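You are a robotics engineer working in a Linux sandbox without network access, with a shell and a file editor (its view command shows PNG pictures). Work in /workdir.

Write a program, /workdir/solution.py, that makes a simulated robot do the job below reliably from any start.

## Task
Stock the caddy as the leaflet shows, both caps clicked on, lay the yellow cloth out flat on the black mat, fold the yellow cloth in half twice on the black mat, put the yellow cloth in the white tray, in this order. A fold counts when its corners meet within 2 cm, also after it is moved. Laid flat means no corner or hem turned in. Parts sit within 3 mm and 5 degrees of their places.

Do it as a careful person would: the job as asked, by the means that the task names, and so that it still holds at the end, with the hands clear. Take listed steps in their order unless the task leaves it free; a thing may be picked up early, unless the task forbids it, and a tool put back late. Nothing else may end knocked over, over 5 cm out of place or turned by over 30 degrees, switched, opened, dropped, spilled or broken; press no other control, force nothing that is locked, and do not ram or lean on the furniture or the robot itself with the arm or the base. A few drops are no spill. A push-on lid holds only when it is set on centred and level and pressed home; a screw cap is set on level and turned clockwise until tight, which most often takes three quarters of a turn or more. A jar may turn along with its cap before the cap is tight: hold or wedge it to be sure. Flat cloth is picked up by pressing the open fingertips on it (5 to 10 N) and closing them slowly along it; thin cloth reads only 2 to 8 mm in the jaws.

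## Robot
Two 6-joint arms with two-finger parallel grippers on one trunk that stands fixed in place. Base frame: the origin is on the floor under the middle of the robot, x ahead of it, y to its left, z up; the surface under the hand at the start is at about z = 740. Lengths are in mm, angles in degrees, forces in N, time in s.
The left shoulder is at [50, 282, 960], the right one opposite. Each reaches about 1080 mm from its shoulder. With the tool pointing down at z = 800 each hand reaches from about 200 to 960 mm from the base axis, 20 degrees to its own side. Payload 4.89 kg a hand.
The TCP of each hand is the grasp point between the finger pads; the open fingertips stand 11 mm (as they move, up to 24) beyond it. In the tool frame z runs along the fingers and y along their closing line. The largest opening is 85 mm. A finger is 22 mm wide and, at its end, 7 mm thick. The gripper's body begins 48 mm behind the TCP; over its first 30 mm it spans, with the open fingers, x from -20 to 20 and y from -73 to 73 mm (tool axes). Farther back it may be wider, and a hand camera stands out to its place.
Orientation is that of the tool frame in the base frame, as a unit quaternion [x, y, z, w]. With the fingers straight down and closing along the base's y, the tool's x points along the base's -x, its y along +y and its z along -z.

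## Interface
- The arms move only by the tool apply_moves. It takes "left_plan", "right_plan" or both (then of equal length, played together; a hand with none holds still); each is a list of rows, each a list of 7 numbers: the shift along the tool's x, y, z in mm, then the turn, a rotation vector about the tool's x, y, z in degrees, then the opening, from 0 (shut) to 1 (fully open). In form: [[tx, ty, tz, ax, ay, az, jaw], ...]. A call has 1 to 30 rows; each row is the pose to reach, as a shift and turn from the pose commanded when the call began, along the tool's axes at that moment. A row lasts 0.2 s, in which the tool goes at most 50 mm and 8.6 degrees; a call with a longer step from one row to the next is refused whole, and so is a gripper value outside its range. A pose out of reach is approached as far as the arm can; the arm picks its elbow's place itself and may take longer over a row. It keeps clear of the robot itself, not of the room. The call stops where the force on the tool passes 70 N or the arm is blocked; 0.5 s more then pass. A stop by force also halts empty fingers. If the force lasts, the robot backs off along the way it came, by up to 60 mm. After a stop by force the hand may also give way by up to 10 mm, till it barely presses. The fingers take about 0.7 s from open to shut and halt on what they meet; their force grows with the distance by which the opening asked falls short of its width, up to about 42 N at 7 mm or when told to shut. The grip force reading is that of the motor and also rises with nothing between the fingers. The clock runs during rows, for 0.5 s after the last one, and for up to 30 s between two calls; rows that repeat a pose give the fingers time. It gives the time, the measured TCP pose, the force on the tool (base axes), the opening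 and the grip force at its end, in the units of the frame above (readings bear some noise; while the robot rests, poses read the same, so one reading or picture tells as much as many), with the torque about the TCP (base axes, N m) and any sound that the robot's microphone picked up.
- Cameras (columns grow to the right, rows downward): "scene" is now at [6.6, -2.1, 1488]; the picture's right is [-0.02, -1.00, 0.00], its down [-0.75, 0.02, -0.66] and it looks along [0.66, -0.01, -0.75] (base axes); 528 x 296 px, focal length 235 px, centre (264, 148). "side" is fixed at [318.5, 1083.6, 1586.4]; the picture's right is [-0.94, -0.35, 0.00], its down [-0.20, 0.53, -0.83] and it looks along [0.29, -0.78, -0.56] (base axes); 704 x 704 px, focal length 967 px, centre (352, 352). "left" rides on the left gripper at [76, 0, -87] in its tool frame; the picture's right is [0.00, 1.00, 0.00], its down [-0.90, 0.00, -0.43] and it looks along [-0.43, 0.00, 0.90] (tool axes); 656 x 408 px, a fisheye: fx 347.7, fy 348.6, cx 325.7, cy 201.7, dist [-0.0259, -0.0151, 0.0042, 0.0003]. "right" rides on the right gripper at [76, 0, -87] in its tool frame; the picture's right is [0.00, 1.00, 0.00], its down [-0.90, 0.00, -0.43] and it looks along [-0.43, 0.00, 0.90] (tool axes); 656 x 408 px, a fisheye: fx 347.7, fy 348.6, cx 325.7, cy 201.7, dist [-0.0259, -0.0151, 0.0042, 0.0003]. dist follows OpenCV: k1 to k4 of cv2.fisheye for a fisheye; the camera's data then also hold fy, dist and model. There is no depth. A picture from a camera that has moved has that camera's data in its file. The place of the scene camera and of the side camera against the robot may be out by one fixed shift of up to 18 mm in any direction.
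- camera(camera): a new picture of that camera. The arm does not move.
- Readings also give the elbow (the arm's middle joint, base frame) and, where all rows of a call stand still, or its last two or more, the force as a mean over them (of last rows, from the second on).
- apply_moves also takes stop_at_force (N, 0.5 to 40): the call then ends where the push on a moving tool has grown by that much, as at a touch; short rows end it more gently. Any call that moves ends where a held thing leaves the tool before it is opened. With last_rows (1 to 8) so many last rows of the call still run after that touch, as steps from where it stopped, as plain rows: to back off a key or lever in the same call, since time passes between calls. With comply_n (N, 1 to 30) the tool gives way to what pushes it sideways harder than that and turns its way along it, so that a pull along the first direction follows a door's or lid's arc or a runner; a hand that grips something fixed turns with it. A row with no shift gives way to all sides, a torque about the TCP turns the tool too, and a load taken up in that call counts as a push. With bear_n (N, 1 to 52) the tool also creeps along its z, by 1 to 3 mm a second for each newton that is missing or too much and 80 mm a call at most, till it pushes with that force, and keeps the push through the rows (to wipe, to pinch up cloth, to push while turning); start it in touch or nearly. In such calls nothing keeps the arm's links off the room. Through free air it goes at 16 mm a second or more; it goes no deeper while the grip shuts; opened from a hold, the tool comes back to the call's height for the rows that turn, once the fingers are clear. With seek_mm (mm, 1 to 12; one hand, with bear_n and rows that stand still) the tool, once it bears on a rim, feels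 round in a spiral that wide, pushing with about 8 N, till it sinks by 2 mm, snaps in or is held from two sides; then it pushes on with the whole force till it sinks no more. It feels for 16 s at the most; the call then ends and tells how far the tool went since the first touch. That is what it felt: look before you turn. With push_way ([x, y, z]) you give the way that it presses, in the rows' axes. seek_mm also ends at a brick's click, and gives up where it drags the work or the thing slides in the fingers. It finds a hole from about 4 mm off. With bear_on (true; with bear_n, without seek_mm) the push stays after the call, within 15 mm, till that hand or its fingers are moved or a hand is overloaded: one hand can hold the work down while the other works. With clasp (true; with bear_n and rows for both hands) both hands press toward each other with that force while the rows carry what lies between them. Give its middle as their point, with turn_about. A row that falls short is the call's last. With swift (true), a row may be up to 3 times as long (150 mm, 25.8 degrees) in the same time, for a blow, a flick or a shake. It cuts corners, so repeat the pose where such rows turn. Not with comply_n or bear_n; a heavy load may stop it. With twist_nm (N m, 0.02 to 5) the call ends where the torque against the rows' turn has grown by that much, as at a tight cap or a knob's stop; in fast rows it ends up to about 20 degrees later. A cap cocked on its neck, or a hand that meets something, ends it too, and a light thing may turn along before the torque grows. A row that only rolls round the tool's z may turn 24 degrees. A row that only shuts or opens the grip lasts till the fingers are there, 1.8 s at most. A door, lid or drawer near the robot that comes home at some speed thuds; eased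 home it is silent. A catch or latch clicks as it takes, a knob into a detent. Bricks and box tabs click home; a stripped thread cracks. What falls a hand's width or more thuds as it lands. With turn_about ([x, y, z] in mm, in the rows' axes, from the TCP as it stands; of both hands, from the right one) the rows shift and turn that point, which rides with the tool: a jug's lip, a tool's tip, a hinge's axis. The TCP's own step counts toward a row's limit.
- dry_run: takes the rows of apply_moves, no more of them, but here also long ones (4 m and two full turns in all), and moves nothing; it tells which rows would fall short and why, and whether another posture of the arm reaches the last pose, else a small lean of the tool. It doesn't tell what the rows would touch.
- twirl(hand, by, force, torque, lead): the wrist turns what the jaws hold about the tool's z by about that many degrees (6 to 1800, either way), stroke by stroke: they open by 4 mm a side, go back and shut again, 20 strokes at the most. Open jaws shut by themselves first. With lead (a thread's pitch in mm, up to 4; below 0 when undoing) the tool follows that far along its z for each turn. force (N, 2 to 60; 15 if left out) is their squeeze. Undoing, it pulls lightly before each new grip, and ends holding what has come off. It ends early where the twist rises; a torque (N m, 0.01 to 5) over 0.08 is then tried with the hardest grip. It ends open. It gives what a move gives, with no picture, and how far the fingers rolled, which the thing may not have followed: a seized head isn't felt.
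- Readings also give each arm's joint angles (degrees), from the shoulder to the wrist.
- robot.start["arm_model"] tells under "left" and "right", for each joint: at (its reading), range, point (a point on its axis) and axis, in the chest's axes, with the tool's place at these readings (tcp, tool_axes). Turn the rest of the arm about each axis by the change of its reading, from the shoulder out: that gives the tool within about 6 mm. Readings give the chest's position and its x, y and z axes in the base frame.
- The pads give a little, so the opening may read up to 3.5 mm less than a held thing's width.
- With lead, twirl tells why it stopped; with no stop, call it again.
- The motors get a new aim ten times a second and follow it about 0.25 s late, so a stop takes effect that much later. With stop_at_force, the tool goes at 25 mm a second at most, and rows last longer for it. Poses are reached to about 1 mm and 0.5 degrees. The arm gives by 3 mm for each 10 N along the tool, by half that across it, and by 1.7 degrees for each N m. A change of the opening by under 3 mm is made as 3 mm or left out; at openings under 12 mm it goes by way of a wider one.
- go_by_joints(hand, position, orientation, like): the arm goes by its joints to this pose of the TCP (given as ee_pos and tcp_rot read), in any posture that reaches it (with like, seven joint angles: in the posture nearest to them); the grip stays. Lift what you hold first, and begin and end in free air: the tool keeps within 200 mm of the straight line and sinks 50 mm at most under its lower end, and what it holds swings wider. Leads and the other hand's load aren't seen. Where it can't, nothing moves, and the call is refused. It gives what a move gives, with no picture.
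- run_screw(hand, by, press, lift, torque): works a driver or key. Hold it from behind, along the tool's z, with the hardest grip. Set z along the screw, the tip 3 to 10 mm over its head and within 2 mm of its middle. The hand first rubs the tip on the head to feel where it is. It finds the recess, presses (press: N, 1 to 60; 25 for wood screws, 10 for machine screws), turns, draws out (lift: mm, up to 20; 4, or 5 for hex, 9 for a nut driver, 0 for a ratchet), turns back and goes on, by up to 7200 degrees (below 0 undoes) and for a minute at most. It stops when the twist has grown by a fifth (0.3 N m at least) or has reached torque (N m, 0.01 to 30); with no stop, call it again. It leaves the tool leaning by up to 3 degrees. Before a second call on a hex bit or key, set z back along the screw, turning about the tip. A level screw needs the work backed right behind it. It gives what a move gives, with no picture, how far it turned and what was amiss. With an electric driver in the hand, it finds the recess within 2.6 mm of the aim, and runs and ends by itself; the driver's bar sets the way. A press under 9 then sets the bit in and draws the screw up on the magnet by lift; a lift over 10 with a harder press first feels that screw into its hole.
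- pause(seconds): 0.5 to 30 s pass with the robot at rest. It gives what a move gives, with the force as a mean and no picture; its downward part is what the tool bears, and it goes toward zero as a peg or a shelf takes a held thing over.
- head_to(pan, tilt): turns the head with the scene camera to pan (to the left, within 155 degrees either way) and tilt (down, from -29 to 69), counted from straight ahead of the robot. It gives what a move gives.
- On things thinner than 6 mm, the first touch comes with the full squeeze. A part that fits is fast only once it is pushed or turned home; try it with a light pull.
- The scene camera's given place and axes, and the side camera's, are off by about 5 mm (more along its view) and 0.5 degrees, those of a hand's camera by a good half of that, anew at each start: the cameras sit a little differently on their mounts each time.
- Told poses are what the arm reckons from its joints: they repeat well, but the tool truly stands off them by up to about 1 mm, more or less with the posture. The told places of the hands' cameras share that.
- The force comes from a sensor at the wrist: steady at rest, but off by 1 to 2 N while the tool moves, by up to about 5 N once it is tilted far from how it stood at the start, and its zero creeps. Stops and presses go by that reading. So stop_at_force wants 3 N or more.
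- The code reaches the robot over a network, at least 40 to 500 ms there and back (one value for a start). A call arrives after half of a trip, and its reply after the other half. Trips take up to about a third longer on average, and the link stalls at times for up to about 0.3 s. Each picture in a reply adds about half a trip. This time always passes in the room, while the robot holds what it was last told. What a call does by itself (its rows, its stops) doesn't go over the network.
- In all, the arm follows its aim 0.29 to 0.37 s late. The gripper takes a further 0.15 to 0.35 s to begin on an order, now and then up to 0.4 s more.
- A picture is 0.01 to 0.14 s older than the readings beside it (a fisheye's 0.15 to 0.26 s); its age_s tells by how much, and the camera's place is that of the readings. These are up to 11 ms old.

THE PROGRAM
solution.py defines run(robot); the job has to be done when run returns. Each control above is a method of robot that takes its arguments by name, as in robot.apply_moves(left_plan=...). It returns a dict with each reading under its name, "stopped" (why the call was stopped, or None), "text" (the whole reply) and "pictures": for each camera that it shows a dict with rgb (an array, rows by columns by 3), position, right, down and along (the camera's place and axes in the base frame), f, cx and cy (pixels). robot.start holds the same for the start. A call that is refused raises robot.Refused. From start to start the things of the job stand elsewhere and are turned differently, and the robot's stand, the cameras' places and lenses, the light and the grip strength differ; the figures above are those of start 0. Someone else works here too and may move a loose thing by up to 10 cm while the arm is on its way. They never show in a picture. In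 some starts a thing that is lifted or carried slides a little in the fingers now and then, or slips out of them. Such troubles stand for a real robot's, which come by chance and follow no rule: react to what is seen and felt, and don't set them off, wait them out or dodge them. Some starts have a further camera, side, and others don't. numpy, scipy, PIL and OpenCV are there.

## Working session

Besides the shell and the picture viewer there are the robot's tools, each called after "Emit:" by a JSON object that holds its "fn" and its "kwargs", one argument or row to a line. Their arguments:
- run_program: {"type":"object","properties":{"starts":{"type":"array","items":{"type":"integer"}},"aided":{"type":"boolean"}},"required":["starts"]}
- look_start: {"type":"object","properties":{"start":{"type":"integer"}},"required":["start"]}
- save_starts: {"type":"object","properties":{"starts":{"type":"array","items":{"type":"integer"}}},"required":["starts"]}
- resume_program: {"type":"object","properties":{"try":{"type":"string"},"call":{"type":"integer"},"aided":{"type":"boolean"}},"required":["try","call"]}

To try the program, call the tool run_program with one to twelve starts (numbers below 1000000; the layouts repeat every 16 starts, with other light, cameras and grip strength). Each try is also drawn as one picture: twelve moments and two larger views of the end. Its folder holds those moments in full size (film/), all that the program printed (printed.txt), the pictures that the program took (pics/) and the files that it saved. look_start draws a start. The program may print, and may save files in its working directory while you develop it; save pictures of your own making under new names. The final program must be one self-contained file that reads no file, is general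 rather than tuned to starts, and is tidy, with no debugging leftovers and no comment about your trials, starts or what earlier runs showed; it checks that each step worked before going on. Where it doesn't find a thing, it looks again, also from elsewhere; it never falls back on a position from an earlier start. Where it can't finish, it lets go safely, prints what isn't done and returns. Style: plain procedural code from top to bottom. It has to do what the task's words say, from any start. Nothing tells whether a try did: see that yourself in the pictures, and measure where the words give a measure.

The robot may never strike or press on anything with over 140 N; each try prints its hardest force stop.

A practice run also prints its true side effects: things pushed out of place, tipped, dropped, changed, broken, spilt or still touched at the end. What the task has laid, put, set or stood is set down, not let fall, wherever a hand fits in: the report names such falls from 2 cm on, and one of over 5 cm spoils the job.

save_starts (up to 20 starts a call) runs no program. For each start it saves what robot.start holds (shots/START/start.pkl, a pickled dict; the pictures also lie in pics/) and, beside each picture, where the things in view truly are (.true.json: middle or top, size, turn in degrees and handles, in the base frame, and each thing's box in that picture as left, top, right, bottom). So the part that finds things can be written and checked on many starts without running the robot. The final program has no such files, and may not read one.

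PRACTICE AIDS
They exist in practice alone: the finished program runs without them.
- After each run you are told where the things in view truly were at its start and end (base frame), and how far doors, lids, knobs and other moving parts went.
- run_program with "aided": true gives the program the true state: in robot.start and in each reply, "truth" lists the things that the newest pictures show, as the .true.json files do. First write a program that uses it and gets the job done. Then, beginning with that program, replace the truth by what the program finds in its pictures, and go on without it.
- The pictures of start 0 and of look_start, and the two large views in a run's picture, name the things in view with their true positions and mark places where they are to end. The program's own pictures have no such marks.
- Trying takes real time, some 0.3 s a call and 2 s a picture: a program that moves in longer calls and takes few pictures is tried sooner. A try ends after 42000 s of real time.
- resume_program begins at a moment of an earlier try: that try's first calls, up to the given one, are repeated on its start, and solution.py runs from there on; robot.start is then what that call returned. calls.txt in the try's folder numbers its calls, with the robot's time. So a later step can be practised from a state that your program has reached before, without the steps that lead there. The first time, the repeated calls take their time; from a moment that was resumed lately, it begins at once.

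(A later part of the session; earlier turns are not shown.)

Emit:
{"fn": "run_program", "kwargs": {
  "starts": [405,406,407,408,412,413,414,415,400,401,402,403],
  "aided": true
}}

```text
start 405: the program ran to its end; ended at 1316 s after 580 calls; force stops 1, the hardest at 71 N; side effects: none; picture: runs/156_start405/film.png
truly, at the start (base frame, mm): cleaning caddy middle [638.0, 447.0, 756.0], turned -91.0 degrees; screen spray middle [776.0, 437.0, 792.0], turned -93.0 degrees; dusting brush middle [450.0, 435.0, 787.0], turned 81.0 degrees; swab tube middle [708.0, 440.0, 773.0], turned 35.0 degrees; spray cap middle [514.0, 379.0, 754.0], turned -151.0 degrees; swab tube top middle [737.0, 530.0, 750.0], turned 170.0 degrees; yellow cloth middle [933.0, -240.0, 761.0], its own corners [[910.0, -261.0, 741.0], [1008.0, -211.0, 742.0], [933.0, -291.0, 778.0], [852.0, -307.0, 741.0]], 20% lying open; black mat top [654.0, 117.0, 742.0], turned -87.0 degrees; white tray top [606.0, -252.0, 744.0], turned -87.0 degrees; white tray middle [606.0, -252.0, 752.0], turned -87.0 degrees; battery packet middle [567.0, -434.0, 748.0], turned 6.0 degrees; bit packet middle [687.0, -427.0, 748.0], turned -1.0 degrees; pick tin middle [782.0, -421.0, 748.0], turned -87.0 degrees
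truly, at the end (base frame, mm): cleaning caddy middle [638.0, 447.0, 756.0], turned -91.0 degrees; screen spray middle [640.0, 494.0, 797.0], turned -134.0 degrees; dusting brush middle [639.0, 444.0, 793.0], turned 81.0 degrees; swab tube middle [638.0, 399.0, 779.0], turned -35.0 degrees; spray cap middle [640.0, 494.0, 840.0], turned -151.0 degrees; swab tube top middle [638.0, 399.0, 813.0], turned 95.0 degrees; yellow cloth middle [613.0, -255.0, 748.0], its own corners [[541.0, -185.0, 752.0], [542.0, -185.0, 753.0], [537.0, -193.0, 754.0], [537.0, -191.0, 748.0]], 26% lying open; black mat top [654.0, 117.0, 742.0], turned -87.0 degrees; white tray top [606.0, -252.0, 744.0], turned -87.0 degrees; battery packet middle [567.0, -434.0, 748.0], turned 6.0 degrees; teal kit box right front ear middle [546.0, -618.0, 741.0], turned to -0.0 degrees (shut 90.0, open 0.0); bit packet middle [687.0, -427.0, 748.0], turned -1.0 degrees; white tray middle [606.0, -252.0, 752.0], turned -87.0 degrees; teal kit box inner wall middle [670.0, -552.0, 741.0], turned to -0.0 degrees (shut 90.0, open 0.0); teal kit box wall top middle [671.0, -581.0, 741.0], turned to -0.0 degrees (shut 90.0, open 0.0); teal kit box front wall middle [673.0, -610.0, 741.0], turned to -0.0 degrees (shut 90.0, open 0.0)
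truly, parts that move: teal kit box right front ear turns from 90 (shut) to 0 (open) degrees: -0 at the start, -0 to -0 on the way, -0 at the end; teal kit box inner wall turns from 90 (shut) to 0 (open) degrees: -0 at the start, -0 to -0 on the way, -0 at the end; teal kit box wall top turns from 90 (shut) to 0 (open) degrees: -0 at the start, -0 to -0 on the way, -0 at the end; teal kit box front wall turns from 90 (shut) to 0 (open) degrees: -0 at the start, -0 to -0 on the way, -0 at the end; teal kit box left front ear turns from 90 (shut) to 0 (open) degrees: -0 at the start, -0 to -0 on the way, -0 at the end
Done.

start 406: the program ran to its end; ended at 859 s after 366 calls; force stops 0; side effects: none; picture: runs/156_start406/film.png
truly, at the start (base frame, mm): cleaning caddy middle [575.0, 273.0, 758.0], turned 92.0 degrees; screen spray middle [444.0, 349.0, 792.0], turned -5.0 degrees; dusting brush middle [384.0, 336.0, 787.0], turned -24.0 degrees; swab tube middle [483.0, 403.0, 773.0], turned 154.0 degrees; spray cap middle [559.0, 406.0, 754.0], turned 136.0 degrees; swab tube top middle [789.0, 355.0, 750.0], turned 104.0 degrees; yellow cloth middle [755.0, -411.0, 769.0], its own corners [[744.0, -405.0, 741.0], [828.0, -366.0, 744.0], [693.0, -391.0, 748.0], [647.0, -396.0, 742.0]], 20% lying open; black mat top [558.0, -3.0, 742.0], turned -97.0 degrees; white tray top [445.0, -357.0, 744.0], turned -97.0 degrees; white tray middle [445.0, -357.0, 752.0], turned -97.0 degrees; pick tin middle [587.0, -555.0, 748.0], turned -97.0 degrees; bit packet middle [493.0, -544.0, 748.0], turned -11.0 degrees; leaflet middle [912.0, -9.0, 873.0], turned -99.0 degrees; battery packet middle [374.0, -529.0, 748.0], turned -4.0 degrees
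truly, at the end (base frame, mm): cleaning caddy middle [575.0, 273.0, 758.0], turned 93.0 degrees; screen spray middle [577.0, 226.0, 800.0], turned 42.0 degrees; dusting brush middle [575.0, 275.0, 794.0], turned -25.0 degrees; swab tube middle [574.0, 320.0, 780.0], turned 154.0 degrees; spray cap middle [578.0, 227.0, 842.0], turned 136.0 degrees; swab tube top middle [574.0, 321.0, 813.0], turned 105.0 degrees; yellow cloth middle [449.0, -363.0, 748.0], its own corners [[386.0, -289.0, 747.0], [387.0, -287.0, 745.0], [386.0, -286.0, 753.0], [390.0, -281.0, 750.0]], 27% lying open; black mat top [558.0, -3.0, 742.0], turned -97.0 degrees; white tray top [445.0, -357.0, 744.0], turned -97.0 degrees; white tray middle [445.0, -357.0, 752.0], turned -97.0 degrees; battery packet middle [374.0, -529.0, 748.0], turned -4.0 degrees; bit packet middle [493.0, -544.0, 748.0], turned -11.0 degrees; pick tin middle [587.0, -555.0, 748.0], turned -97.0 degrees; teal kit box inner wall middle [453.0, -664.0, 741.0], turned to -0.0 degrees (shut 90.0, open 0.0); teal kit box wall top middle [450.0, -692.0, 741.0], turned to -0.0 degrees (shut 90.0, open 0.0); teal kit box front wall middle [447.0, -721.0, 741.0], turned to -0.0 degrees (shut 90.0, open 0.0)
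truly, parts that move: teal kit box inner wall turns from 90 (shut) to 0 (open) degrees: -0 at the start, -0 to -0 on the way, -0 at the end; teal kit box wall top turns from 90 (shut) to 0 (open) degrees: -0 at the start, -0 to -0 on the way, -0 at the end; teal kit box front wall turns from 90 (shut) to 0 (open) degrees: -0 at the start, -0 to -0 on the way, -0 at the end; teal kit box left front ear turns from 90 (shut) to 0 (open) degrees: -0 at the start, -0 to -0 on the way, -0 at the end; teal kit box right front ear turns from 90 (shut) to 0 (open) degrees: -0 at the start, -0 to -0 on the way, -0 at the end
Done.

start 407: the program ran to its end; ended at 938 s after 383 calls; force stops 0; side effects: none; picture: runs/156_start407/film.png
truly, at the start (base frame, mm): cleaning caddy middle [762.0, 356.0, 756.0], turned -176.0 degrees; screen spray middle [602.0, 297.0, 792.0], turned -162.0 degrees; dusting brush middle [596.0, 376.0, 787.0], turned -50.0 degrees; swab tube middle [529.0, 302.0, 773.0], turned -17.0 degrees; spray cap middle [476.0, 247.0, 754.0], turned -140.0 degrees; swab tube top middle [539.0, 361.0, 750.0], turned 76.0 degrees; yellow cloth middle [883.0, -337.0, 763.0], its own corners [[873.0, -345.0, 741.0], [982.0, -318.0, 742.0], [879.0, -392.0, 774.0], [778.0, -367.0, 741.0]], 23% lying open; black mat top [697.0, -37.0, 742.0], turned -90.0 degrees; white tray top [626.0, -402.0, 744.0], turned -90.0 degrees; white tray middle [626.0, -402.0, 752.0], turned -90.0 degrees
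truly, at the end (base frame, mm): cleaning caddy middle [763.0, 356.0, 756.0], turned -176.0 degrees; screen spray middle [810.0, 358.0, 798.0], turned -121.0 degrees; dusting brush middle [760.0, 355.0, 793.0], turned -50.0 degrees; swab tube middle [717.0, 353.0, 779.0], turned -16.0 degrees; spray cap middle [810.0, 358.0, 840.0], turned -133.0 degrees; swab tube top middle [717.0, 353.0, 813.0], turned 80.0 degrees; yellow cloth middle [635.0, -408.0, 748.0], its own corners [[569.0, -336.0, 745.0], [568.0, -338.0, 748.0], [568.0, -333.0, 751.0], [564.0, -343.0, 759.0]], 26% lying open; black mat top [697.0, -37.0, 742.0], turned -90.0 degrees; white tray top [626.0, -402.0, 744.0], turned -90.0 degrees; white tray middle [626.0, -402.0, 752.0], turned -90.0 degrees; battery packet middle [576.0, -582.0, 748.0], turned 3.0 degrees; bit packet middle [696.0, -582.0, 748.0], turned -4.0 degrees; teal kit box right front ear middle [542.0, -764.0, 741.0], turned to -0.0 degrees (shut 90.0, open 0.0); teal kit box inner wall middle [670.0, -706.0, 741.0], turned to -0.0 degrees (shut 90.0, open 0.0)
truly, parts that move: teal kit box right front ear turns from 90 (shut) to 0 (open) degrees: -0 at the start, -0 to -0 on the way, -0 at the end; teal kit box inner wall turns from 90 (shut) to 0 (open) degrees: -0 at the start, -0 to -0 on the way, -0 at the end; teal kit box wall top turns from 90 (shut) to 0 (open) degrees: -0 at the start, -0 to -0 on the way, -0 at the end; teal kit box front wall turns from 90 (shut) to 0 (open) degrees: -0 at the start, -0 to -0 on the way, -0 at the end
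Done.

start 408: the program ran to its end; ended at 772 s after 346 calls; force stops 0; side effects: none; picture: runs/156_start408/film.png
truly, at the start (base frame, mm): cleaning caddy middle [664.0, 370.0, 758.0], turned -174.0 degrees; screen spray middle [504.0, 373.0, 792.0], turned -68.0 degrees; dusting brush middle [439.0, 490.0, 787.0], turned -144.0 degrees; swab tube middle [437.0, 438.0, 773.0], turned 3.0 degrees; spray cap middle [390.0, 396.0, 754.0], turned 176.0 degrees; swab tube top middle [688.0, 497.0, 750.0], turned -33.0 degrees; yellow cloth middle [835.0, -194.0, 763.0], its own corners [[826.0, -210.0, 741.0], [935.0, -186.0, 741.0], [865.0, -205.0, 800.0], [724.0, -207.0, 741.0]], 22% lying open; black mat top [595.0, 105.0, 742.0], turned -84.0 degrees; white tray top [563.0, -265.0, 744.0], turned -84.0 degrees; white tray middle [563.0, -265.0, 752.0], turned -84.0 degrees; pick tin middle [745.0, -428.0, 748.0], turned -84.0 degrees; bit packet middle [650.0, -437.0, 748.0], turned 2.0 degrees; battery packet middle [531.0, -449.0, 748.0], turned 9.0 degrees; teal kit box inner wall middle [638.0, -563.0, 741.0], turned to -0.0 degrees (shut 90.0, open 0.0); leaflet middle [951.0, 166.0, 873.0], turned -83.0 degrees
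truly, at the end (base frame, mm): cleaning caddy middle [664.0, 370.0, 758.0], turned -174.0 degrees; screen spray middle [712.0, 377.0, 799.0], turned -69.0 degrees; dusting brush middle [663.0, 373.0, 794.0], turned 156.0 degrees; swab tube middle [618.0, 366.0, 781.0], turned 3.0 degrees; spray cap middle [712.0, 380.0, 842.0], turned 175.0 degrees; swab tube top middle [618.0, 368.0, 814.0], turned -39.0 degrees; yellow cloth middle [566.0, -271.0, 749.0], its own corners [[490.0, -205.0, 745.0], [498.0, -206.0, 748.0], [495.0, -201.0, 750.0], [499.0, -210.0, 763.0]], 26% lying open; black mat top [595.0, 105.0, 742.0], turned -84.0 degrees; white tray top [563.0, -265.0, 744.0], turned -84.0 degrees; battery packet middle [531.0, -449.0, 748.0], turned 9.0 degrees; bit packet middle [650.0, -437.0, 748.0], turned 2.0 degrees; teal kit box right front ear middle [517.0, -634.0, 741.0], turned to -0.0 degrees (shut 90.0, open 0.0); white tray middle [563.0, -265.0, 752.0], turned -84.0 degrees; teal kit box inner wall middle [638.0, -563.0, 741.0], turned to -0.0 degrees (shut 90.0, open 0.0); teal kit box wall top middle [641.0, -592.0, 741.0], turned to -0.0 degrees (shut 90.0, open 0.0); teal kit box front wall middle [644.0, -621.0, 741.0], turned to -0.0 degrees (shut 90.0, open 0.0)
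truly, parts that move: teal kit box inner wall turns from 90 (shut) to 0 (open) degrees: -0 at the start, -0 to -0 on the way, -0 at the end; teal kit box right front ear turns from 90 (shut) to 0 (open) degrees: -0 at the start, -0 to -0 on the way, -0 at the end; teal kit box wall top turns from 90 (shut) to 0 (open) degrees: -0 at the start, -0 to -0 on the way, -0 at the end; teal kit box front wall turns from 90 (shut) to 0 (open) degrees: -0 at the start, -0 to -0 on the way, -0 at the end
Done.

start 412: the program ran to its end; ended at 1145 s after 500 calls; force stops 0; side effects: none; picture: runs/156_start412/film.png
truly, at the start (base frame, mm): cleaning caddy middle [772.0, 423.0, 756.0], turned -150.0 degrees; screen spray middle [655.0, 368.0, 792.0], turned -106.0 degrees; dusting brush middle [443.0, 408.0, 787.0], turned 29.0 degrees; swab tube middle [428.0, 331.0, 773.0], turned -173.0 degrees; spray cap middle [544.0, 409.0, 754.0], turned -91.0 degrees; swab tube top middle [552.0, 459.0, 750.0], turned 160.0 degrees; yellow cloth middle [827.0, -258.0, 762.0], its own corners [[810.0, -275.0, 741.0], [918.0, -250.0, 742.0], [744.0, -300.0, 756.0], [725.0, -297.0, 741.0]], 17% lying open; black mat top [621.0, 53.0, 742.0], turned -87.0 degrees; white tray top [568.0, -315.0, 744.0], turned -87.0 degrees; white tray middle [568.0, -315.0, 752.0], turned -87.0 degrees; pick tin middle [742.0, -487.0, 748.0], turned -87.0 degrees; bit packet middle [647.0, -491.0, 748.0], turned -1.0 degrees; leaflet middle [972.0, 48.0, 873.0], turned -88.0 degrees; battery packet middle [527.0, -497.0, 748.0], turned 6.0 degrees
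truly, at the end (base frame, mm): cleaning caddy middle [772.0, 423.0, 756.0], turned -150.0 degrees; screen spray middle [812.0, 447.0, 797.0], turned -106.0 degrees; dusting brush middle [771.0, 422.0, 793.0], turned 29.0 degrees; swab tube middle [731.0, 399.0, 779.0], turned -173.0 degrees; spray cap middle [812.0, 447.0, 840.0], turned -116.0 degrees; swab tube top middle [731.0, 399.0, 813.0], turned 160.0 degrees; yellow cloth middle [578.0, -327.0, 749.0], its own corners [[525.0, -243.0, 746.0], [511.0, -263.0, 760.0], [509.0, -252.0, 745.0], [507.0, -261.0, 746.0]], 27% lying open; black mat top [621.0, 53.0, 742.0], turned -87.0 degrees; white tray top [568.0, -315.0, 744.0], turned -87.0 degrees; battery packet middle [527.0, -497.0, 748.0], turned 6.0 degrees; white tray middle [568.0, -315.0, 752.0], turned -87.0 degrees; bit packet middle [647.0, -491.0, 748.0], turned -1.0 degrees; teal kit box right front ear middle [503.0, -680.0, 741.0], turned to -0.0 degrees (shut 90.0, open 0.0); teal kit box inner wall middle [628.0, -616.0, 741.0], turned to -0.0 degrees (shut 90.0, open 0.0); teal kit box wall top middle [629.0, -645.0, 741.0], turned to -0.0 degrees (shut 90.0, open 0.0); teal kit box front wall middle [630.0, -674.0, 741.0], turned to -0.0 degrees (shut 90.0, open 0.0)
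truly, parts that move: teal kit box right front ear turns from 90 (shut) to 0 (open) degrees: -0 at the start, -0 to -0 on the way, -0 at the end; teal kit box inner wall turns from 90 (shut) to 0 (open) degrees: -0 at the start, -0 to -0 on the way, -0 at the end; teal kit box wall top turns from 90 (shut) to 0 (open) degrees: -0 at the start, -0 to -0 on the way, -0 at the end; teal kit box front wall turns from 90 (shut) to 0 (open) degrees: -0 at the start, -0 to -0 on the way, -0 at the end; teal kit box left front ear turns from 90 (shut) to 0 (open) degrees: -0 at the start, -0 to -0 on the way, -0 at the end
Done.

start 413: the program ran to its end; ended at 898 s after 411 calls; force stops 0; side effects: none; picture: runs/156_start413/film.png
truly, at the start (base frame, mm): cleaning caddy middle [632.0, 345.0, 756.0], turned -159.0 degrees; screen spray middle [446.0, 381.0, 792.0], turned 48.0 degrees; dusting brush middle [457.0, 293.0, 787.0], turned -67.0 degrees; swab tube middle [377.0, 400.0, 773.0], turned -48.0 degrees; spray cap middle [508.0, 278.0, 754.0], turned -163.0 degrees; swab tube top middle [502.0, 353.0, 750.0], turned 119.0 degrees; yellow cloth middle [763.0, -336.0, 758.0], its own corners [[743.0, -331.0, 741.0], [867.0, -298.0, 742.0], [777.0, -389.0, 743.0], [666.0, -419.0, 741.0]], 25% lying open; black mat top [602.0, -15.0, 742.0], turned -90.0 degrees; white tray top [530.0, -380.0, 744.0], turned -90.0 degrees; white tray middle [530.0, -380.0, 752.0], turned -90.0 degrees; bit packet middle [598.0, -560.0, 748.0], turned -4.0 degrees; pick tin middle [693.0, -561.0, 748.0], turned -90.0 degrees; battery packet middle [478.0, -559.0, 748.0], turned 3.0 degrees
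truly, at the end (base frame, mm): cleaning caddy middle [632.0, 345.0, 756.0], turned -159.0 degrees; screen spray middle [676.0, 362.0, 797.0], turned 28.0 degrees; dusting brush middle [630.0, 344.0, 793.0], turned -62.0 degrees; swab tube middle [589.0, 328.0, 779.0], turned -47.0 degrees; spray cap middle [676.0, 362.0, 840.0], turned -163.0 degrees; swab tube top middle [589.0, 328.0, 813.0], turned 121.0 degrees; yellow cloth middle [535.0, -387.0, 750.0], its own corners [[469.0, -311.0, 748.0], [465.0, -322.0, 750.0], [466.0, -313.0, 745.0], [470.0, -315.0, 747.0]], 26% lying open; black mat top [602.0, -15.0, 742.0], turned -90.0 degrees; white tray top [530.0, -380.0, 744.0], turned -90.0 degrees; white tray middle [530.0, -380.0, 752.0], turned -90.0 degrees; battery packet middle [478.0, -559.0, 748.0], turned 3.0 degrees; bit packet middle [598.0, -560.0, 748.0], turned -4.0 degrees; teal kit box inner wall middle [573.0, -684.0, 741.0], turned to -0.0 degrees (shut 90.0, open 0.0); pick tin middle [693.0, -561.0, 748.0], turned -90.0 degrees; teal kit box right front ear middle [445.0, -741.0, 741.0], turned to -0.0 degrees (shut 90.0, open 0.0); teal kit box wall top middle [572.0, -713.0, 741.0], turned to -0.0 degrees (shut 90.0, open 0.0)
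truly, parts that move: teal kit box inner wall turns from 90 (shut) to 0 (open) degrees: -0 at the start, -0 to -0 on the way, -0 at the end; teal kit box right front ear turns from 90 (shut) to 0 (open) degrees: -0 at the start, -0 to -0 on the way, -0 at the end; teal kit box wall top turns from 90 (shut) to 0 (open) degrees: -0 at the start, -0 to -0 on the way, -0 at the end; teal kit box left front ear turns from 90 (shut) to 0 (open) degrees: -0 at the start, -0 to -0 on the way, -0 at the end; teal kit box front wall turns from 90 (shut) to 0 (open) degrees: -0 at the start, -0 to -0 on the way, -0 at the end
Done.

start 414: the program ran to its end; ended at 796 s after 340 calls; force stops 0; side effects: none; picture: runs/156_start414/film.png
truly, at the start (base frame, mm): cleaning caddy middle [775.0, 217.0, 757.0], turned 93.0 degrees; screen spray middle [610.0, 330.0, 792.0], turned 144.0 degrees; dusting brush middle [677.0, 277.0, 787.0], turned -35.0 degrees; swab tube middle [703.0, 333.0, 773.0], turned -41.0 degrees; spray cap middle [567.0, 251.0, 754.0], turned 165.0 degrees; swab tube top middle [557.0, 370.0, 750.0], turned 129.0 degrees; yellow cloth middle [826.0, -423.0, 762.0], its own corners [[796.0, -440.0, 744.0], [894.0, -421.0, 742.0], [773.0, -426.0, 756.0], [731.0, -474.0, 741.0]], 23% lying open; black mat top [674.0, -55.0, 742.0], turned -97.0 degrees; white tray top [562.0, -409.0, 744.0], turned -97.0 degrees; white tray middle [562.0, -409.0, 752.0], turned -97.0 degrees; bit packet middle [610.0, -596.0, 748.0], turned -11.0 degrees; battery packet middle [491.0, -582.0, 748.0], turned -4.0 degrees; pick tin middle [705.0, -608.0, 748.0], turned -97.0 degrees; teal kit box inner wall middle [571.0, -716.0, 741.0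], turned to -0.0 degrees (shut 90.0, open 0.0)
truly, at the end (base frame, mm): cleaning caddy middle [775.0, 217.0, 757.0], turned 93.0 degrees; screen spray middle [778.0, 171.0, 800.0], turned 144.0 degrees; dusting brush middle [775.0, 219.0, 794.0], turned -35.0 degrees; swab tube middle [773.0, 265.0, 780.0], turned -41.0 degrees; spray cap middle [778.0, 171.0, 842.0], turned 166.0 degrees; swab tube top middle [773.0, 265.0, 813.0], turned 130.0 degrees; yellow cloth middle [567.0, -414.0, 748.0], its own corners [[505.0, -336.0, 748.0], [510.0, -333.0, 748.0], [506.0, -339.0, 756.0], [506.0, -337.0, 746.0]], 26% lying open; black mat top [674.0, -55.0, 742.0], turned -97.0 degrees; white tray top [562.0, -409.0, 744.0], turned -97.0 degrees; white tray middle [562.0, -409.0, 752.0], turned -97.0 degrees; battery packet middle [491.0, -582.0, 748.0], turned -4.0 degrees; bit packet middle [610.0, -596.0, 748.0], turned -11.0 degrees; teal kit box inner wall middle [571.0, -716.0, 741.0], turned to -0.0 degrees (shut 90.0, open 0.0); pick tin middle [705.0, -608.0, 748.0], turned -97.0 degrees; teal kit box right front ear middle [437.0, -760.0, 741.0], turned to -0.0 degrees (shut 90.0, open 0.0); teal kit box wall top middle [568.0, -745.0, 741.0], turned to -0.0 degrees (shut 90.0, open 0.0)
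truly, parts that move: teal kit box inner wall turns from 90 (shut) to 0 (open) degrees: -0 at the start, -0 to -0 on the way, -0 at the end; teal kit box right front ear turns from 90 (shut) to 0 (open) degrees: -0 at the start, -0 to -0 on the way, -0 at the end; teal kit box wall top turns from 90 (shut) to 0 (open) degrees: -0 at the start, -0 to -0 on the way, -0 at the end; teal kit box left front ear turns from 90 (shut) to 0 (open) degrees: -0 at the start, -0 to -0 on the way, -0 at the end; teal kit box front wall turns from 90 (shut) to 0 (open) degrees: -0 at the start, -0 to -0 on the way, -0 at the end
Done.

start 415: the program ran to its end; ended at 2899 s after 1264 calls; force stops 0; side effects: none; picture: runs/156_start415/film.png
truly, at the start (base frame, mm): cleaning caddy middle [550.0, 444.0, 756.0], turned -81.0 degrees; screen spray middle [352.0, 342.0, 792.0], turned -21.0 degrees; dusting brush middle [625.0, 437.0, 787.0], turned -32.0 degrees; swab tube middle [418.0, 347.0, 773.0], turned 76.0 degrees; spray cap middle [478.0, 422.0, 754.0], turned 66.0 degrees; swab tube top middle [388.0, 451.0, 750.0], turned -26.0 degrees; yellow cloth middle [877.0, -245.0, 762.0], its own corners [[864.0, -262.0, 742.0], [975.0, -243.0, 742.0], [850.0, -294.0, 756.0], [776.0, -287.0, 741.0]], 19% lying open; black mat top [599.0, 79.0, 742.0], turned -84.0 degrees; white tray top [567.0, -291.0, 744.0], turned -84.0 degrees; white tray middle [567.0, -291.0, 752.0], turned -84.0 degrees; bit packet middle [655.0, -463.0, 748.0], turned 2.0 degrees; battery packet middle [535.0, -475.0, 748.0], turned 9.0 degrees; pick tin middle [749.0, -453.0, 748.0], turned -84.0 degrees; leaflet middle [942.0, 180.0, 873.0], turned -82.0 degrees
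truly, at the end (base frame, mm): cleaning caddy middle [550.0, 444.0, 756.0], turned -81.0 degrees; screen spray middle [543.0, 490.0, 797.0], turned -61.0 degrees; dusting brush middle [551.0, 441.0, 793.0], turned -97.0 degrees; swab tube middle [558.0, 397.0, 779.0], turned 73.0 degrees; spray cap middle [543.0, 490.0, 840.0], turned 141.0 degrees; swab tube top middle [558.0, 397.0, 813.0], turned -33.0 degrees; yellow cloth middle [576.0, -301.0, 751.0], its own corners [[496.0, -243.0, 745.0], [501.0, -242.0, 747.0], [506.0, -228.0, 745.0], [523.0, -255.0, 746.0]], 26% lying open; black mat top [599.0, 79.0, 742.0], turned -84.0 degrees; white tray top [567.0, -291.0, 744.0], turned -84.0 degrees; battery packet middle [535.0, -475.0, 748.0], turned 9.0 degrees; white tray middle [567.0, -291.0, 752.0], turned -84.0 degrees; bit packet middle [655.0, -463.0, 748.0], turned 2.0 degrees; teal kit box right front ear middle [521.0, -660.0, 741.0], turned to -0.0 degrees (shut 90.0, open 0.0); teal kit box inner wall middle [642.0, -589.0, 741.0], turned to -0.0 degrees (shut 90.0, open 0.0); teal kit box wall top middle [645.0, -617.0, 741.0], turned to -0.0 degrees (shut 90.0, open 0.0); teal kit box front wall middle [648.0, -647.0, 741.0], turned to -0.0 degrees (shut 90.0, open 0.0)
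truly, parts that move: teal kit box right front ear turns from 90 (shut) to 0 (open) degrees: -0 at the start, -0 to -0 on the way, -0 at the end; teal kit box inner wall turns from 90 (shut) to 0 (open) degrees: -0 at the start, -0 to -0 on the way, -0 at the end; teal kit box wall top turns from 90 (shut) to 0 (open) degrees: -0 at the start, -0 to -0 on the way, -0 at the end; teal kit box front wall turns from 90 (shut) to 0 (open) degrees: -0 at the start, -0 to -0 on the way, -0 at the end; teal kit box left front ear turns from 90 (shut) to 0 (open) degrees: -0 at the start, -0 to -0 on the way, -0 at the end
Done.

start 400: the program ran to its end; ended at 1047 s after 465 calls; force stops 0; side effects: none; picture: runs/156_start400/film.png
truly, at the start (base frame, mm): cleaning caddy middle [785.0, 333.0, 756.0], turned 168.0 degrees; screen spray middle [548.0, 345.0, 792.0], turned -125.0 degrees; dusting brush middle [615.0, 270.0, 787.0], turned -102.0 degrees; swab tube middle [493.0, 355.0, 773.0], turned 165.0 degrees; spray cap middle [620.0, 320.0, 754.0], turned 44.0 degrees; swab tube top middle [571.0, 399.0, 750.0], turned -161.0 degrees; yellow cloth middle [924.0, -416.0, 759.0], its own corners [[915.0, -433.0, 741.0], [1016.0, -378.0, 741.0], [949.0, -462.0, 773.0], [812.0, -466.0, 741.0]], 23% lying open; black mat top [683.0, -21.0, 742.0], turned -91.0 degrees; white tray top [604.0, -384.0, 744.0], turned -91.0 degrees; white tray middle [604.0, -384.0, 752.0], turned -91.0 degrees; bit packet middle [669.0, -566.0, 748.0], turned -5.0 degrees; battery packet middle [549.0, -563.0, 748.0], turned 2.0 degrees; pick tin middle [764.0, -568.0, 748.0], turned -91.0 degrees
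truly, at the end (base frame, mm): cleaning caddy middle [786.0, 333.0, 756.0], turned 168.0 degrees; screen spray middle [831.0, 323.0, 797.0], turned -125.0 degrees; dusting brush middle [784.0, 334.0, 793.0], turned -48.0 degrees; swab tube middle [740.0, 343.0, 779.0], turned 165.0 degrees; spray cap middle [831.0, 323.0, 840.0], turned 43.0 degrees; swab tube top middle [740.0, 343.0, 813.0], turned -175.0 degrees; yellow cloth middle [609.0, -393.0, 748.0], its own corners [[543.0, -319.0, 747.0], [553.0, -313.0, 751.0], [540.0, -320.0, 750.0], [546.0, -317.0, 746.0]], 27% lying open; black mat top [683.0, -21.0, 742.0], turned -91.0 degrees; white tray top [604.0, -384.0, 744.0], turned -91.0 degrees; battery packet middle [549.0, -563.0, 748.0], turned 2.0 degrees; white tray middle [604.0, -384.0, 752.0], turned -91.0 degrees; bit packet middle [669.0, -566.0, 748.0], turned -5.0 degrees; teal kit box right front ear middle [512.0, -744.0, 741.0], turned to -0.0 degrees (shut 90.0, open 0.0); teal kit box inner wall middle [641.0, -689.0, 741.0], turned to -0.0 degrees (shut 90.0, open 0.0); teal kit box wall top middle [641.0, -718.0, 741.0], turned to -0.0 degrees (shut 90.0, open 0.0); pick tin middle [764.0, -568.0, 748.0], turned -91.0 degrees
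truly, parts that move: teal kit box right front ear turns from 90 (shut) to 0 (open) degrees: -0 at the start, -0 to -0 on the way, -0 at the end; teal kit box inner wall turns from 90 (shut) to 0 (open) degrees: -0 at the start, -0 to -0 on the way, -0 at the end; teal kit box wall top turns from 90 (shut) to 0 (open) degrees: -0 at the start, -0 to -0 on the way, -0 at the end; teal kit box left front ear turns from 90 (shut) to 0 (open) degrees: -0 at the start, -0 to -0 on the way, -0 at the end; teal kit box front wall turns from 90 (shut) to 0 (open) degrees: -0 at the start, -0 to -0 on the way, -0 at the end
Done.

start 401: the program ran to its end; ended at 810 s after 344 calls; force stops 0; side effects: none; picture: runs/156_start401/film.png
truly, at the start (base frame, mm): cleaning caddy middle [785.0, 301.0, 756.0], turned 97.0 degrees; screen spray middle [609.0, 378.0, 792.0], turned -163.0 degrees; dusting brush middle [498.0, 273.0, 787.0], turned -13.0 degrees; swab tube middle [697.0, 299.0, 773.0], turned -139.0 degrees; spray cap middle [516.0, 366.0, 754.0], turned -176.0 degrees; swab tube top middle [608.0, 277.0, 750.0], turned -98.0 degrees; yellow cloth middle [972.0, -387.0, 757.0], its own corners [[955.0, -403.0, 741.0], [1066.0, -358.0, 741.0], [1033.0, -310.0, 741.0], [826.0, -426.0, 741.0]], 32% lying open; black mat top [704.0, -37.0, 742.0], turned -88.0 degrees; white tray top [649.0, -404.0, 744.0], turned -88.0 degrees; white tray middle [649.0, -404.0, 752.0], turned -88.0 degrees
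truly, at the end (base frame, mm): cleaning caddy middle [785.0, 301.0, 756.0], turned 97.0 degrees; screen spray middle [792.0, 255.0, 797.0], turned -163.0 degrees; dusting brush middle [786.0, 303.0, 793.0], turned -13.0 degrees; swab tube middle [779.0, 348.0, 779.0], turned -140.0 degrees; spray cap middle [792.0, 255.0, 840.0], turned -177.0 degrees; swab tube top middle [779.0, 348.0, 813.0], turned -98.0 degrees; yellow cloth middle [658.0, -410.0, 748.0], its own corners [[586.0, -345.0, 747.0], [585.0, -346.0, 745.0], [585.0, -344.0, 755.0], [587.0, -338.0, 751.0]], 26% lying open; black mat top [704.0, -37.0, 742.0], turned -88.0 degrees; white tray top [649.0, -404.0, 744.0], turned -88.0 degrees; white tray middle [649.0, -404.0, 752.0], turned -88.0 degrees; battery packet middle [606.0, -586.0, 748.0], turned 5.0 degrees; bit packet middle [726.0, -581.0, 748.0], turned -2.0 degrees; teal kit box right front ear middle [581.0, -770.0, 741.0], turned to -0.0 degrees (shut 90.0, open 0.0)
truly, parts that move: teal kit box right front ear turns from 90 (shut) to 0 (open) degrees: -0 at the start, -0 to -0 on the way, -0 at the end; teal kit box inner wall turns from 90 (shut) to 0 (open) degrees: -0 at the start, -0 to -0 on the way, -0 at the end; teal kit box wall top turns from 90 (shut) to 0 (open) degrees: -0 at the start, -0 to -0 on the way, -0 at the end; teal kit box left front ear turns from 90 (shut) to 0 (open) degrees: -0 at the start, -0 to -0 on the way, -0 at the end; teal kit box front wall turns from 90 (shut) to 0 (open) degrees: -0 at the start, -0 to -0 on the way, -0 at the end
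Done.

start 402: the program ran to its end; ended at 3099 s after 1269 calls; force stops 0; side effects: none; picture: runs/156_start402/film.png
truly, at the start (base frame, mm): cleaning caddy middle [677.0, 258.0, 758.0], turned 86.0 degrees; screen spray middle [513.0, 321.0, 792.0], turned 173.0 degrees; dusting brush middle [488.0, 430.0, 787.0], turned -172.0 degrees; swab tube middle [534.0, 393.0, 773.0], turned 75.0 degrees; spray cap middle [438.0, 427.0, 754.0], turned 144.0 degrees; swab tube top middle [859.0, 337.0, 750.0], turned -33.0 degrees; yellow cloth middle [823.0, -295.0, 760.0], its own corners [[805.0, -305.0, 741.0], [910.0, -273.0, 742.0], [814.0, -351.0, 761.0], [718.0, -346.0, 741.0]], 20% lying open; black mat top [618.0, -2.0, 742.0], turned -94.0 degrees; white tray top [523.0, -361.0, 744.0], turned -94.0 degrees; white tray middle [523.0, -361.0, 752.0], turned -94.0 degrees; pick tin middle [676.0, -552.0, 748.0], turned -94.0 degrees; bit packet middle [581.0, -545.0, 748.0], turned -8.0 degrees; battery packet middle [461.0, -537.0, 748.0], turned -1.0 degrees; teal kit box inner wall middle [547.0, -667.0, 741.0], turned to -0.0 degrees (shut 90.0, open 0.0)
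truly, at the end (base frame, mm): cleaning caddy middle [677.0, 258.0, 758.0], turned 86.0 degrees; screen spray middle [674.0, 213.0, 800.0], turned 173.0 degrees; dusting brush middle [677.0, 260.0, 794.0], turned 117.0 degrees; swab tube middle [681.0, 304.0, 780.0], turned 75.0 degrees; spray cap middle [674.0, 214.0, 843.0], turned 145.0 degrees; swab tube top middle [681.0, 305.0, 813.0], turned -32.0 degrees; yellow cloth middle [534.0, -361.0, 750.0], its own corners [[464.0, -290.0, 755.0], [467.0, -286.0, 756.0], [482.0, -283.0, 757.0], [504.0, -290.0, 746.0]], 28% lying open; black mat top [618.0, -2.0, 742.0], turned -94.0 degrees; white tray top [523.0, -361.0, 744.0], turned -94.0 degrees; battery packet middle [461.0, -537.0, 748.0], turned -1.0 degrees; white tray middle [523.0, -361.0, 752.0], turned -94.0 degrees; bit packet middle [581.0, -545.0, 748.0], turned -8.0 degrees; teal kit box inner wall middle [547.0, -667.0, 741.0], turned to -0.0 degrees (shut 90.0, open 0.0); pick tin middle [676.0, -552.0, 748.0], turned -94.0 degrees; teal kit box right front ear middle [416.0, -717.0, 741.0], turned to -0.0 degrees (shut 90.0, open 0.0); teal kit box wall top middle [545.0, -696.0, 741.0], turned to -0.0 degrees (shut 90.0, open 0.0)
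truly, parts that move: teal kit box inner wall turns from 90 (shut) to 0 (open) degrees: -0 at the start, -0 to -0 on the way, -0 at the end; teal kit box right front ear turns from 90 (shut) to 0 (open) degrees: -0 at the start, -0 to -0 on the way, -0 at the end; teal kit box wall top turns from 90 (shut) to 0 (open) degrees: -0 at the start, -0 to -0 on the way, -0 at the end; teal kit box left front ear turns from 90 (shut) to 0 (open) degrees: -0 at the start, -0 to -0 on the way, -0 at the end; teal kit box front wall turns from 90 (shut) to 0 (open) degrees: -0 at the start, -0 to -0 on the way, -0 at the end
Done.

start 403: the program ran to its end; ended at 767 s after 350 calls; force stops 0; side effects: none; picture: runs/156_start403/film.png
truly, at the start (base frame, mm): cleaning caddy middle [652.0, 300.0, 757.0], turned -166.0 degrees; screen spray middle [610.0, 388.0, 792.0], turned 44.0 degrees; dusting brush middle [839.0, 375.0, 787.0], turned -45.0 degrees; swab tube middle [518.0, 348.0, 773.0], turned -36.0 degrees; spray cap middle [454.0, 295.0, 754.0], turned -43.0 degrees; swab tube top middle [647.0, 449.0, 750.0], turned 175.0 degrees; yellow cloth middle [899.0, -352.0, 759.0], its own corners [[884.0, -367.0, 741.0], [1001.0, -331.0, 742.0], [897.0, -388.0, 775.0], [792.0, -400.0, 741.0]], 21% lying open; black mat top [683.0, 35.0, 742.0], turned -83.0 degrees; white tray top [658.0, -336.0, 744.0], turned -83.0 degrees; white tray middle [658.0, -336.0, 752.0], turned -83.0 degrees; battery packet middle [630.0, -520.0, 748.0], turned 10.0 degrees; bit packet middle [749.0, -506.0, 748.0], turned 3.0 degrees; pick tin middle [843.0, -494.0, 748.0], turned -83.0 degrees; teal kit box inner wall middle [739.0, -632.0, 741.0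], turned to -0.0 degrees (shut 90.0, open 0.0); teal kit box wall top middle [743.0, -660.0, 741.0], turned to -0.0 degrees (shut 90.0, open 0.0); teal kit box front wall middle [746.0, -690.0, 741.0], turned to -0.0 degrees (shut 90.0, open 0.0)
truly, at the end (base frame, mm): cleaning caddy middle [652.0, 300.0, 757.0], turned -166.0 degrees; screen spray middle [698.0, 313.0, 799.0], turned 43.0 degrees; dusting brush middle [650.0, 301.0, 794.0], turned -45.0 degrees; swab tube middle [607.0, 289.0, 781.0], turned -37.0 degrees; spray cap middle [697.0, 315.0, 841.0], turned -43.0 degrees; swab tube top middle [607.0, 290.0, 814.0], turned 175.0 degrees; yellow cloth middle [665.0, -340.0, 748.0], its own corners [[590.0, -275.0, 745.0], [590.0, -279.0, 750.0], [590.0, -273.0, 749.0], [590.0, -276.0, 747.0]], 26% lying open; black mat top [683.0, 35.0, 742.0], turned -83.0 degrees; white tray top [658.0, -336.0, 744.0], turned -83.0 degrees; battery packet middle [630.0, -520.0, 748.0], turned 10.0 degrees; white tray middle [658.0, -336.0, 752.0], turned -83.0 degrees; bit packet middle [749.0, -506.0, 748.0], turned 3.0 degrees; teal kit box right front ear middle [619.0, -705.0, 741.0], turned to -0.0 degrees (shut 90.0, open 0.0); teal kit box inner wall middle [739.0, -632.0, 741.0], turned to -0.0 degrees (shut 90.0, open 0.0)
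truly, parts that move: teal kit box inner wall turns from 90 (shut) to 0 (open) degrees: -0 at the start, -0 to -0 on the way, -0 at the end; teal kit box wall top turns from 90 (shut) to 0 (open) degrees: -0 at the start, -0 to -0 on the way, -0 at the end; teal kit box front wall turns from 90 (shut) to 0 (open) degrees: -0 at the start, -0 to -0 on the way, -0 at the end; teal kit box right front ear turns from 90 (shut) to 0 (open) degrees: -0 at the start, -0 to -0 on the way, -0 at the end; teal kit box left front ear turns from 90 (shut) to 0 (open) degrees: -0 at the start, -0 to -0 on the way, -0 at the end
Done.
```

```bash
cd /workdir; python3 t35.py 156; for s in 412 415 402; do echo == $s; grep -E "# (DO|flat\?|folded\?|stroke)" runs/156_start$s/log.txt | cut -c1-110 | uniq | sed 's/  */ /g' | tail -48; done
```

```text
400  0 f1: 2-1  -2  -3  3-4   4  -1 | strip: 2-1  -2   0  3-4   6   6 | quarter:   1   1 ;  0  -2 ; -3  -2 | 2.43 (-70, 10) [9.8]
401  1 f1: 2-1  -2   0  3-4  -2  -3 | strip: 2-1   0  -2  3-4   4   8 | quarter:   3   3 ;  0  -3 ;  0  -1 | -0.16 (-70, 10) [9.5]
402  2 f1: 2-1   2  -3  3-4  22 -11 | strip: 2-1  -2  -2  3-4  10   8 | quarter:  -3   1 ; -1  -3 ; 10   4 | 1.18 (-70, 10) [10.3]
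403  3 f1: 2-1  -1  -2  3-4  -3  -1 | strip: 2-1   1   1  3-4   1   4 | quarter:   0   0 ;  1  -1 ; -2  -3 | 6.41 (-70, 10) [9.4]
405  5 f1: 2-1  10  -6  3-4   4  -1 | strip: 2-1  -9  13  3-4   2   8 | quarter:   3  -1 ; -3  -1 ;  1  -1 | 4.50 (-70, 5) [9.5]
406  6 f1: 2-1  -3  -3  3-4   4  -1 | strip: 2-1   2   1  3-4   1   6 | quarter:   0   0 ;  0  -3 ;  1   0 | 2.88 (-70, 10) [10.0]
407  7 f1: 2-1  -1  -6  3-4   3   2 | strip: 2-1   1   2  3-4  -2   6 | quarter:  -1   2 ;  3  -1 ; -3  -2 | 8.20 (-70, 10) [9.7]
408  8 f1: 2-1   4  -2  3-4   1  -1 | strip: 2-1  -2  -1  3-4  -6   6 | quarter:   6   2 ;  2   0 ; -1  -4 | 2.48 (-70, 5) [10.4]
412 12 f1: 2-1   0  -2  3-4   1   2 | strip: 2-1  -3  -6  3-4  15  18 | quarter:   1  -1 ; -1   0 ;  2   0 | 3.30 (-70, 10) [9.8]
413 13 f1: 2-1   5  -3  3-4   1   1 | strip: 2-1  -2   1  3-4   3   8 | quarter:   1   0 ;  0  -3 ;  0  -2 | 20.68 (-55, 25) [10.2]
414 14 f1: 2-1  -3  -1  3-4   2  -2 | strip: 2-1   0   2  3-4   2   7 | quarter:   2   0 ; -1  -2 ;  0  -1 | 2.90 (-70, 10) [9.2]
415 15 f1: 2-1  21 -13  3-4   4   2 | strip: 2-1   6  -2  3-4  -1  10 | quarter:   0   3 ; -1  -2 ; -2  -2 | -4.46 (-70, 10) [9.8]
== 412
 # flat? 0.16 [ 57.24 198.38 99.89 164.15] 14.21 [ 0.4 2.57 11.51 12.7 ]
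 # DO open
 # flat? 0.19 [ 82.53 197.85 104.67 191.73] 20.77 [21.01 4.29 15.32 21.48]
 # DO open
 # flat? 0.15 [118.71 207.54 118.71 207.54] 47.82 [15.58 62.29 51.76 7.08]
 # DO open
 # flat? 0.22 [167.17 110.94 172.41 105.78] 21.05 [-4.95 3.96 9.75 10.66]
 # DO open
 # flat? 0.24 [117.11 179.86 149.39 145.86] 22.93 [-3.85 26.98 43.46 5.11]
 # DO open
 # flat? 1.01 [290.88 294.01 292.89 290.89] 3.48 [ 3.39 -0.3 1.83 3.72]
 # DO fold1
 # folded? 1 [-2.39 0.78 7.78 8.52] 4.20 5.32
 # DO fold2
 # folded? 2 [-1.16 -0.85 1.73 3.03] 9.07 11.03
 # DO tray
 # folded? 2 [-3.35 -0.92 0.95 13.4 ] 9.72 11.18
== 415
 # flat? 0.18 [ 69.83 201.66 91.98 180.34] 9.82 [ 2. 0.44 14.28 2.47]
 # DO open
 # flat? 0.33 [354.92 166.15 354.92 166.15] 93.37 [125.66 82. 12.95 11.37]
 # DO open
 # flat? 0.90 [254.83 286.29 273.95 292.71] 9.92 [ 7.4 1.22 4.48 18.1 ]
 # DO open
 # stroke [ 492.02 -128.9 ]
 # stroke [749.21 183.09]
 # flat? 0.97 [301.31 297.57 274.86 280.61] 4.42 [ 8.93 14.08 7.47 17.32]
 # DO open
 # flat? 0.73 [225.33 185.76 298.18 310.45] 8.18 [24.65 5.85 1.1 23.35]
 # DO open
 # stroke [ 499.22 -124.73]
 # stroke [745.87 194.57]
 # flat? 1.00 [292.28 286.11 290.81 290.38] 2.16 [ 3.79 11.28 0.31 9.8 ]
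 # DO fold1
 # folded? 1 [-4.94 0.24 5.16 14.93] 4.86 7.17
 # DO fold2
 # folded? 2 [-4.5 2.17 2.53 7.71] 10.76 13.30
 # DO tray
 # folded? 2 [-11.21 1.4 4.36 13.18] 9.54 11.55
== 402
 # flat? 0.20 [ 62.88 199.55 109.27 193.53] 6.38 [ 3.47 1.18 19.08 14.81]
 # DO open
 # stroke [ 456.96 -186.37]
 # stroke [770.87 78.17]
 # flat? 1.00 [297.74 281.13 290.78 297.24] 3.16 [ 9.13 5.36 14.98 5.25]
 # DO hem
 # stroke [ 450.25 -184.65]
 # stroke [771.6 77.56]
 # flat? 1.02 [296.53 288.63 296.18 292.65] 1.54 [ 8.11 4.53 16.27 2.32]
 # DO open
 # stroke [ 442.6 -191.44]
 # stroke [768.32 52. ]
 # flat? 1.01 [295.2 287.53 291.85 294.81] 2.48 [10.82 2.73 20.86 2.98]
 # DO open
 # stroke [ 449.75 -184.55]
 # stroke [769.4 65.21]
 # flat? 1.00 [290.58 294.19 294.5 286.9 ] 2.49 [13.82 5.78 21.62 3.13]
 # DO open
 # stroke [ 454.14 -186.07]
 # stroke [769.35 73.77]
 # flat? 1.02 [293.98 295.36 294.91 292.37] 1.46 [12.68 3.94 22.32 0.89]
 # DO open
 # stroke [ 750.44 -208.25]
 # stroke [478.83 103.29]
 # flat? 1.01 [295.83 298.07 288.84 287.62] 2.33 [ 2.06 12.01 4.55 10.86]
 # DO fold1
 # folded? 1 [-3.7 -0.35 7.76 13.23] 3.12 4.59
 # DO fold2
 # folded? 2 [-4.15 7.18 8.05 9.81] 11.35 15.42
 # DO tray
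 # folded? 2 [-1.02 -0.57 9.8 14.42] 12.86 18.53
```

```bash
cd /workdir && cat lg.sh; for s in 402; do echo == $s; grep -E "# (DO|flat\?|tip|span|anywhere|TRUE|levels)|left the|leaves|slip" runs/156_start$s/log.txt | sed 's/  */ /g; s/CENTRE.*//' | cut -c1-130 | sed -n 1,48p; done
```

```text
#!/bin/bash
# lg.sh dir from to [pattern]
awk -v a=$2 -v b=$3 '/^[0-9]/{n=$1} n>=a&&n<=b' runs/$1/log.txt | grep -E "${4:-yellow|#|jaws|left the|real}" | sed -E "s/\('(cleaning|screen|dusting|swab|spray|battery|bit|pick|leaflet|black|teal)[^)]*\) ?//g; s/\('yellow cloth', //; s/, /,/g; s/\.[0-9]([],])/\1/g" | cut -c1-150
== 402
 # TRUE [[805, -305, 741], [910, -273, 742], [814, -351, 761], [718, -346, 741]] 0.20 797.00 
 # flat? 0.20 [ 62.88 199.55 109.27 193.53] 6.38 [ 3.47 1.18 19.08 14.81]
 # DO open
 # anywhere [ 128.73 -338.49] 0.00
 # TRUE [[544, -136, 743], [681, -46, 743], [846, -215, 776], [730, -59, 743]] 0.36 807.00 
 # tip [ -66.89 -115.51] 301.03 17.52 26.18
 # TRUE [[582, -63, 743], [593, 23, 745], [811, -158, 790], [603, -138, 748]] 0.33 807.00 
 # tip [-49.02 14.09] 256.34 50.72 7.73
 # span 255.23
 # TRUE [[474, 54, 743], [687, 60, 744], [685, -210, 745], [518, -115, 744]] 0.60 811.00 
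 # tip [-143.71 43.62] 214.59 32.51 2.53
 # span 215.25
 # TRUE [[662, -186, 821], [744, -35, 743], [507, 102, 743], [478, -151, 743]] 0.78 821.00 
 # tip [-153.21 -161.48] 212.91 -28.82 3.39
 # TRUE [[838, -138, 808], [637, -71, 743], [499, -20, 743], [660, -97, 743]] 0.45 808.00 
 # tip [-114.62 -25.56] 364.46 5.46 2.12
 # span 379.79
 # TRUE [[473, 7, 758], [655, -103, 744], [853, 16, 803], [615, 27, 754]] 0.48 803.00 
 # tip [-33.4 -94.45] 300.78 -53.80 2.44
 # span 311.49
 # TRUE [[678, -225, 743], [650, -137, 743], [700, 89, 818], [462, -33, 743]] 0.61 818.00 
 # tip [-150.38 -42.63] 261.16 7.71 2.12
 # span 253.44
 # TRUE [[413, -117, 743], [562, 97, 743], [786, -6, 779], [652, -207, 809]] 0.85 816.00 
 # tip [-192.75 -128.19] 254.34 -18.49 2.12
 # span 255.74
 # TRUE [[475, 101, 743], [765, 75, 743], [750, -215, 743], [470, -176, 754]] 0.98 754.00 
 # TRUE [[523, 143, 743], [789, 86, 743], [793, -176, 743], [509, -144, 757]] 0.95 770.00 
 # flat? 1.00 [297.74 281.13 290.78 297.24] 3.16 [ 9.13 5.36 14.98 5.25]
 # DO hem
365 rise/go_through 7 t916 2s l [409.2, 97.8, 811.5] F[0, 0, 0] w65.5 g0 r [394.8, -101.7, 810.6] F[0, 0, 0] w64.7 g0 row 3 (left 
 # TRUE [[374, 152, 734], [665, 115, 743], [639, -172, 743], [353, -130, 751]] 0.98 758.00 
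378 rise/go_through 7 t940 3s l [408.8, 99.9, 812.3] F[-1, 0, 0] w66.1 g0 r [394.3, -101.2, 812.5] F[0, 0, 0] w64.7 g0 row 3 (left
 # TRUE [[369, 149, 729], [658, 117, 743], [638, -170, 743], [352, -133, 751]] 0.98 759.00 
 # TRUE [[473, 104, 743], [766, 73, 743], [743, -217, 743], [456, -181, 756]] 1.00 757.00 
 # TRUE [[525, 144, 743], [794, 91, 743], [796, -173, 743], [508, -147, 757]] 0.99 759.00 
 # flat? 1.02 [296.53 288.63 296.18 292.65] 1.54 [ 8.11 4.53 16.27 2.32]
 # DO open
 # anywhere [-103.47 -25.41] 0.00
 # levels [1.74]
 # TRUE [[743, -66, 744], [673, -81, 752], [598, -69, 743], [754, -123, 776]] 0.38 800.00 
 # tip [-12.79 -70.86] 254.95 -2.35 2.12
 # span 277.54
 # TRUE [[612, -128, 743], [522, -47, 743], [695, 74, 821], [683, -80, 767]] 0.48 821.00 
 # tip [-105.2 -64.47] 227.91 -3.50 14.10
 # TRUE [[564, -126, 749], [664, -12, 749], [851, 19, 806], [599, 26, 743]] 0.44 806.00 
 # tip [-53.18 -52.61] 302.36 24.52 7.64
 # span 330.79
```

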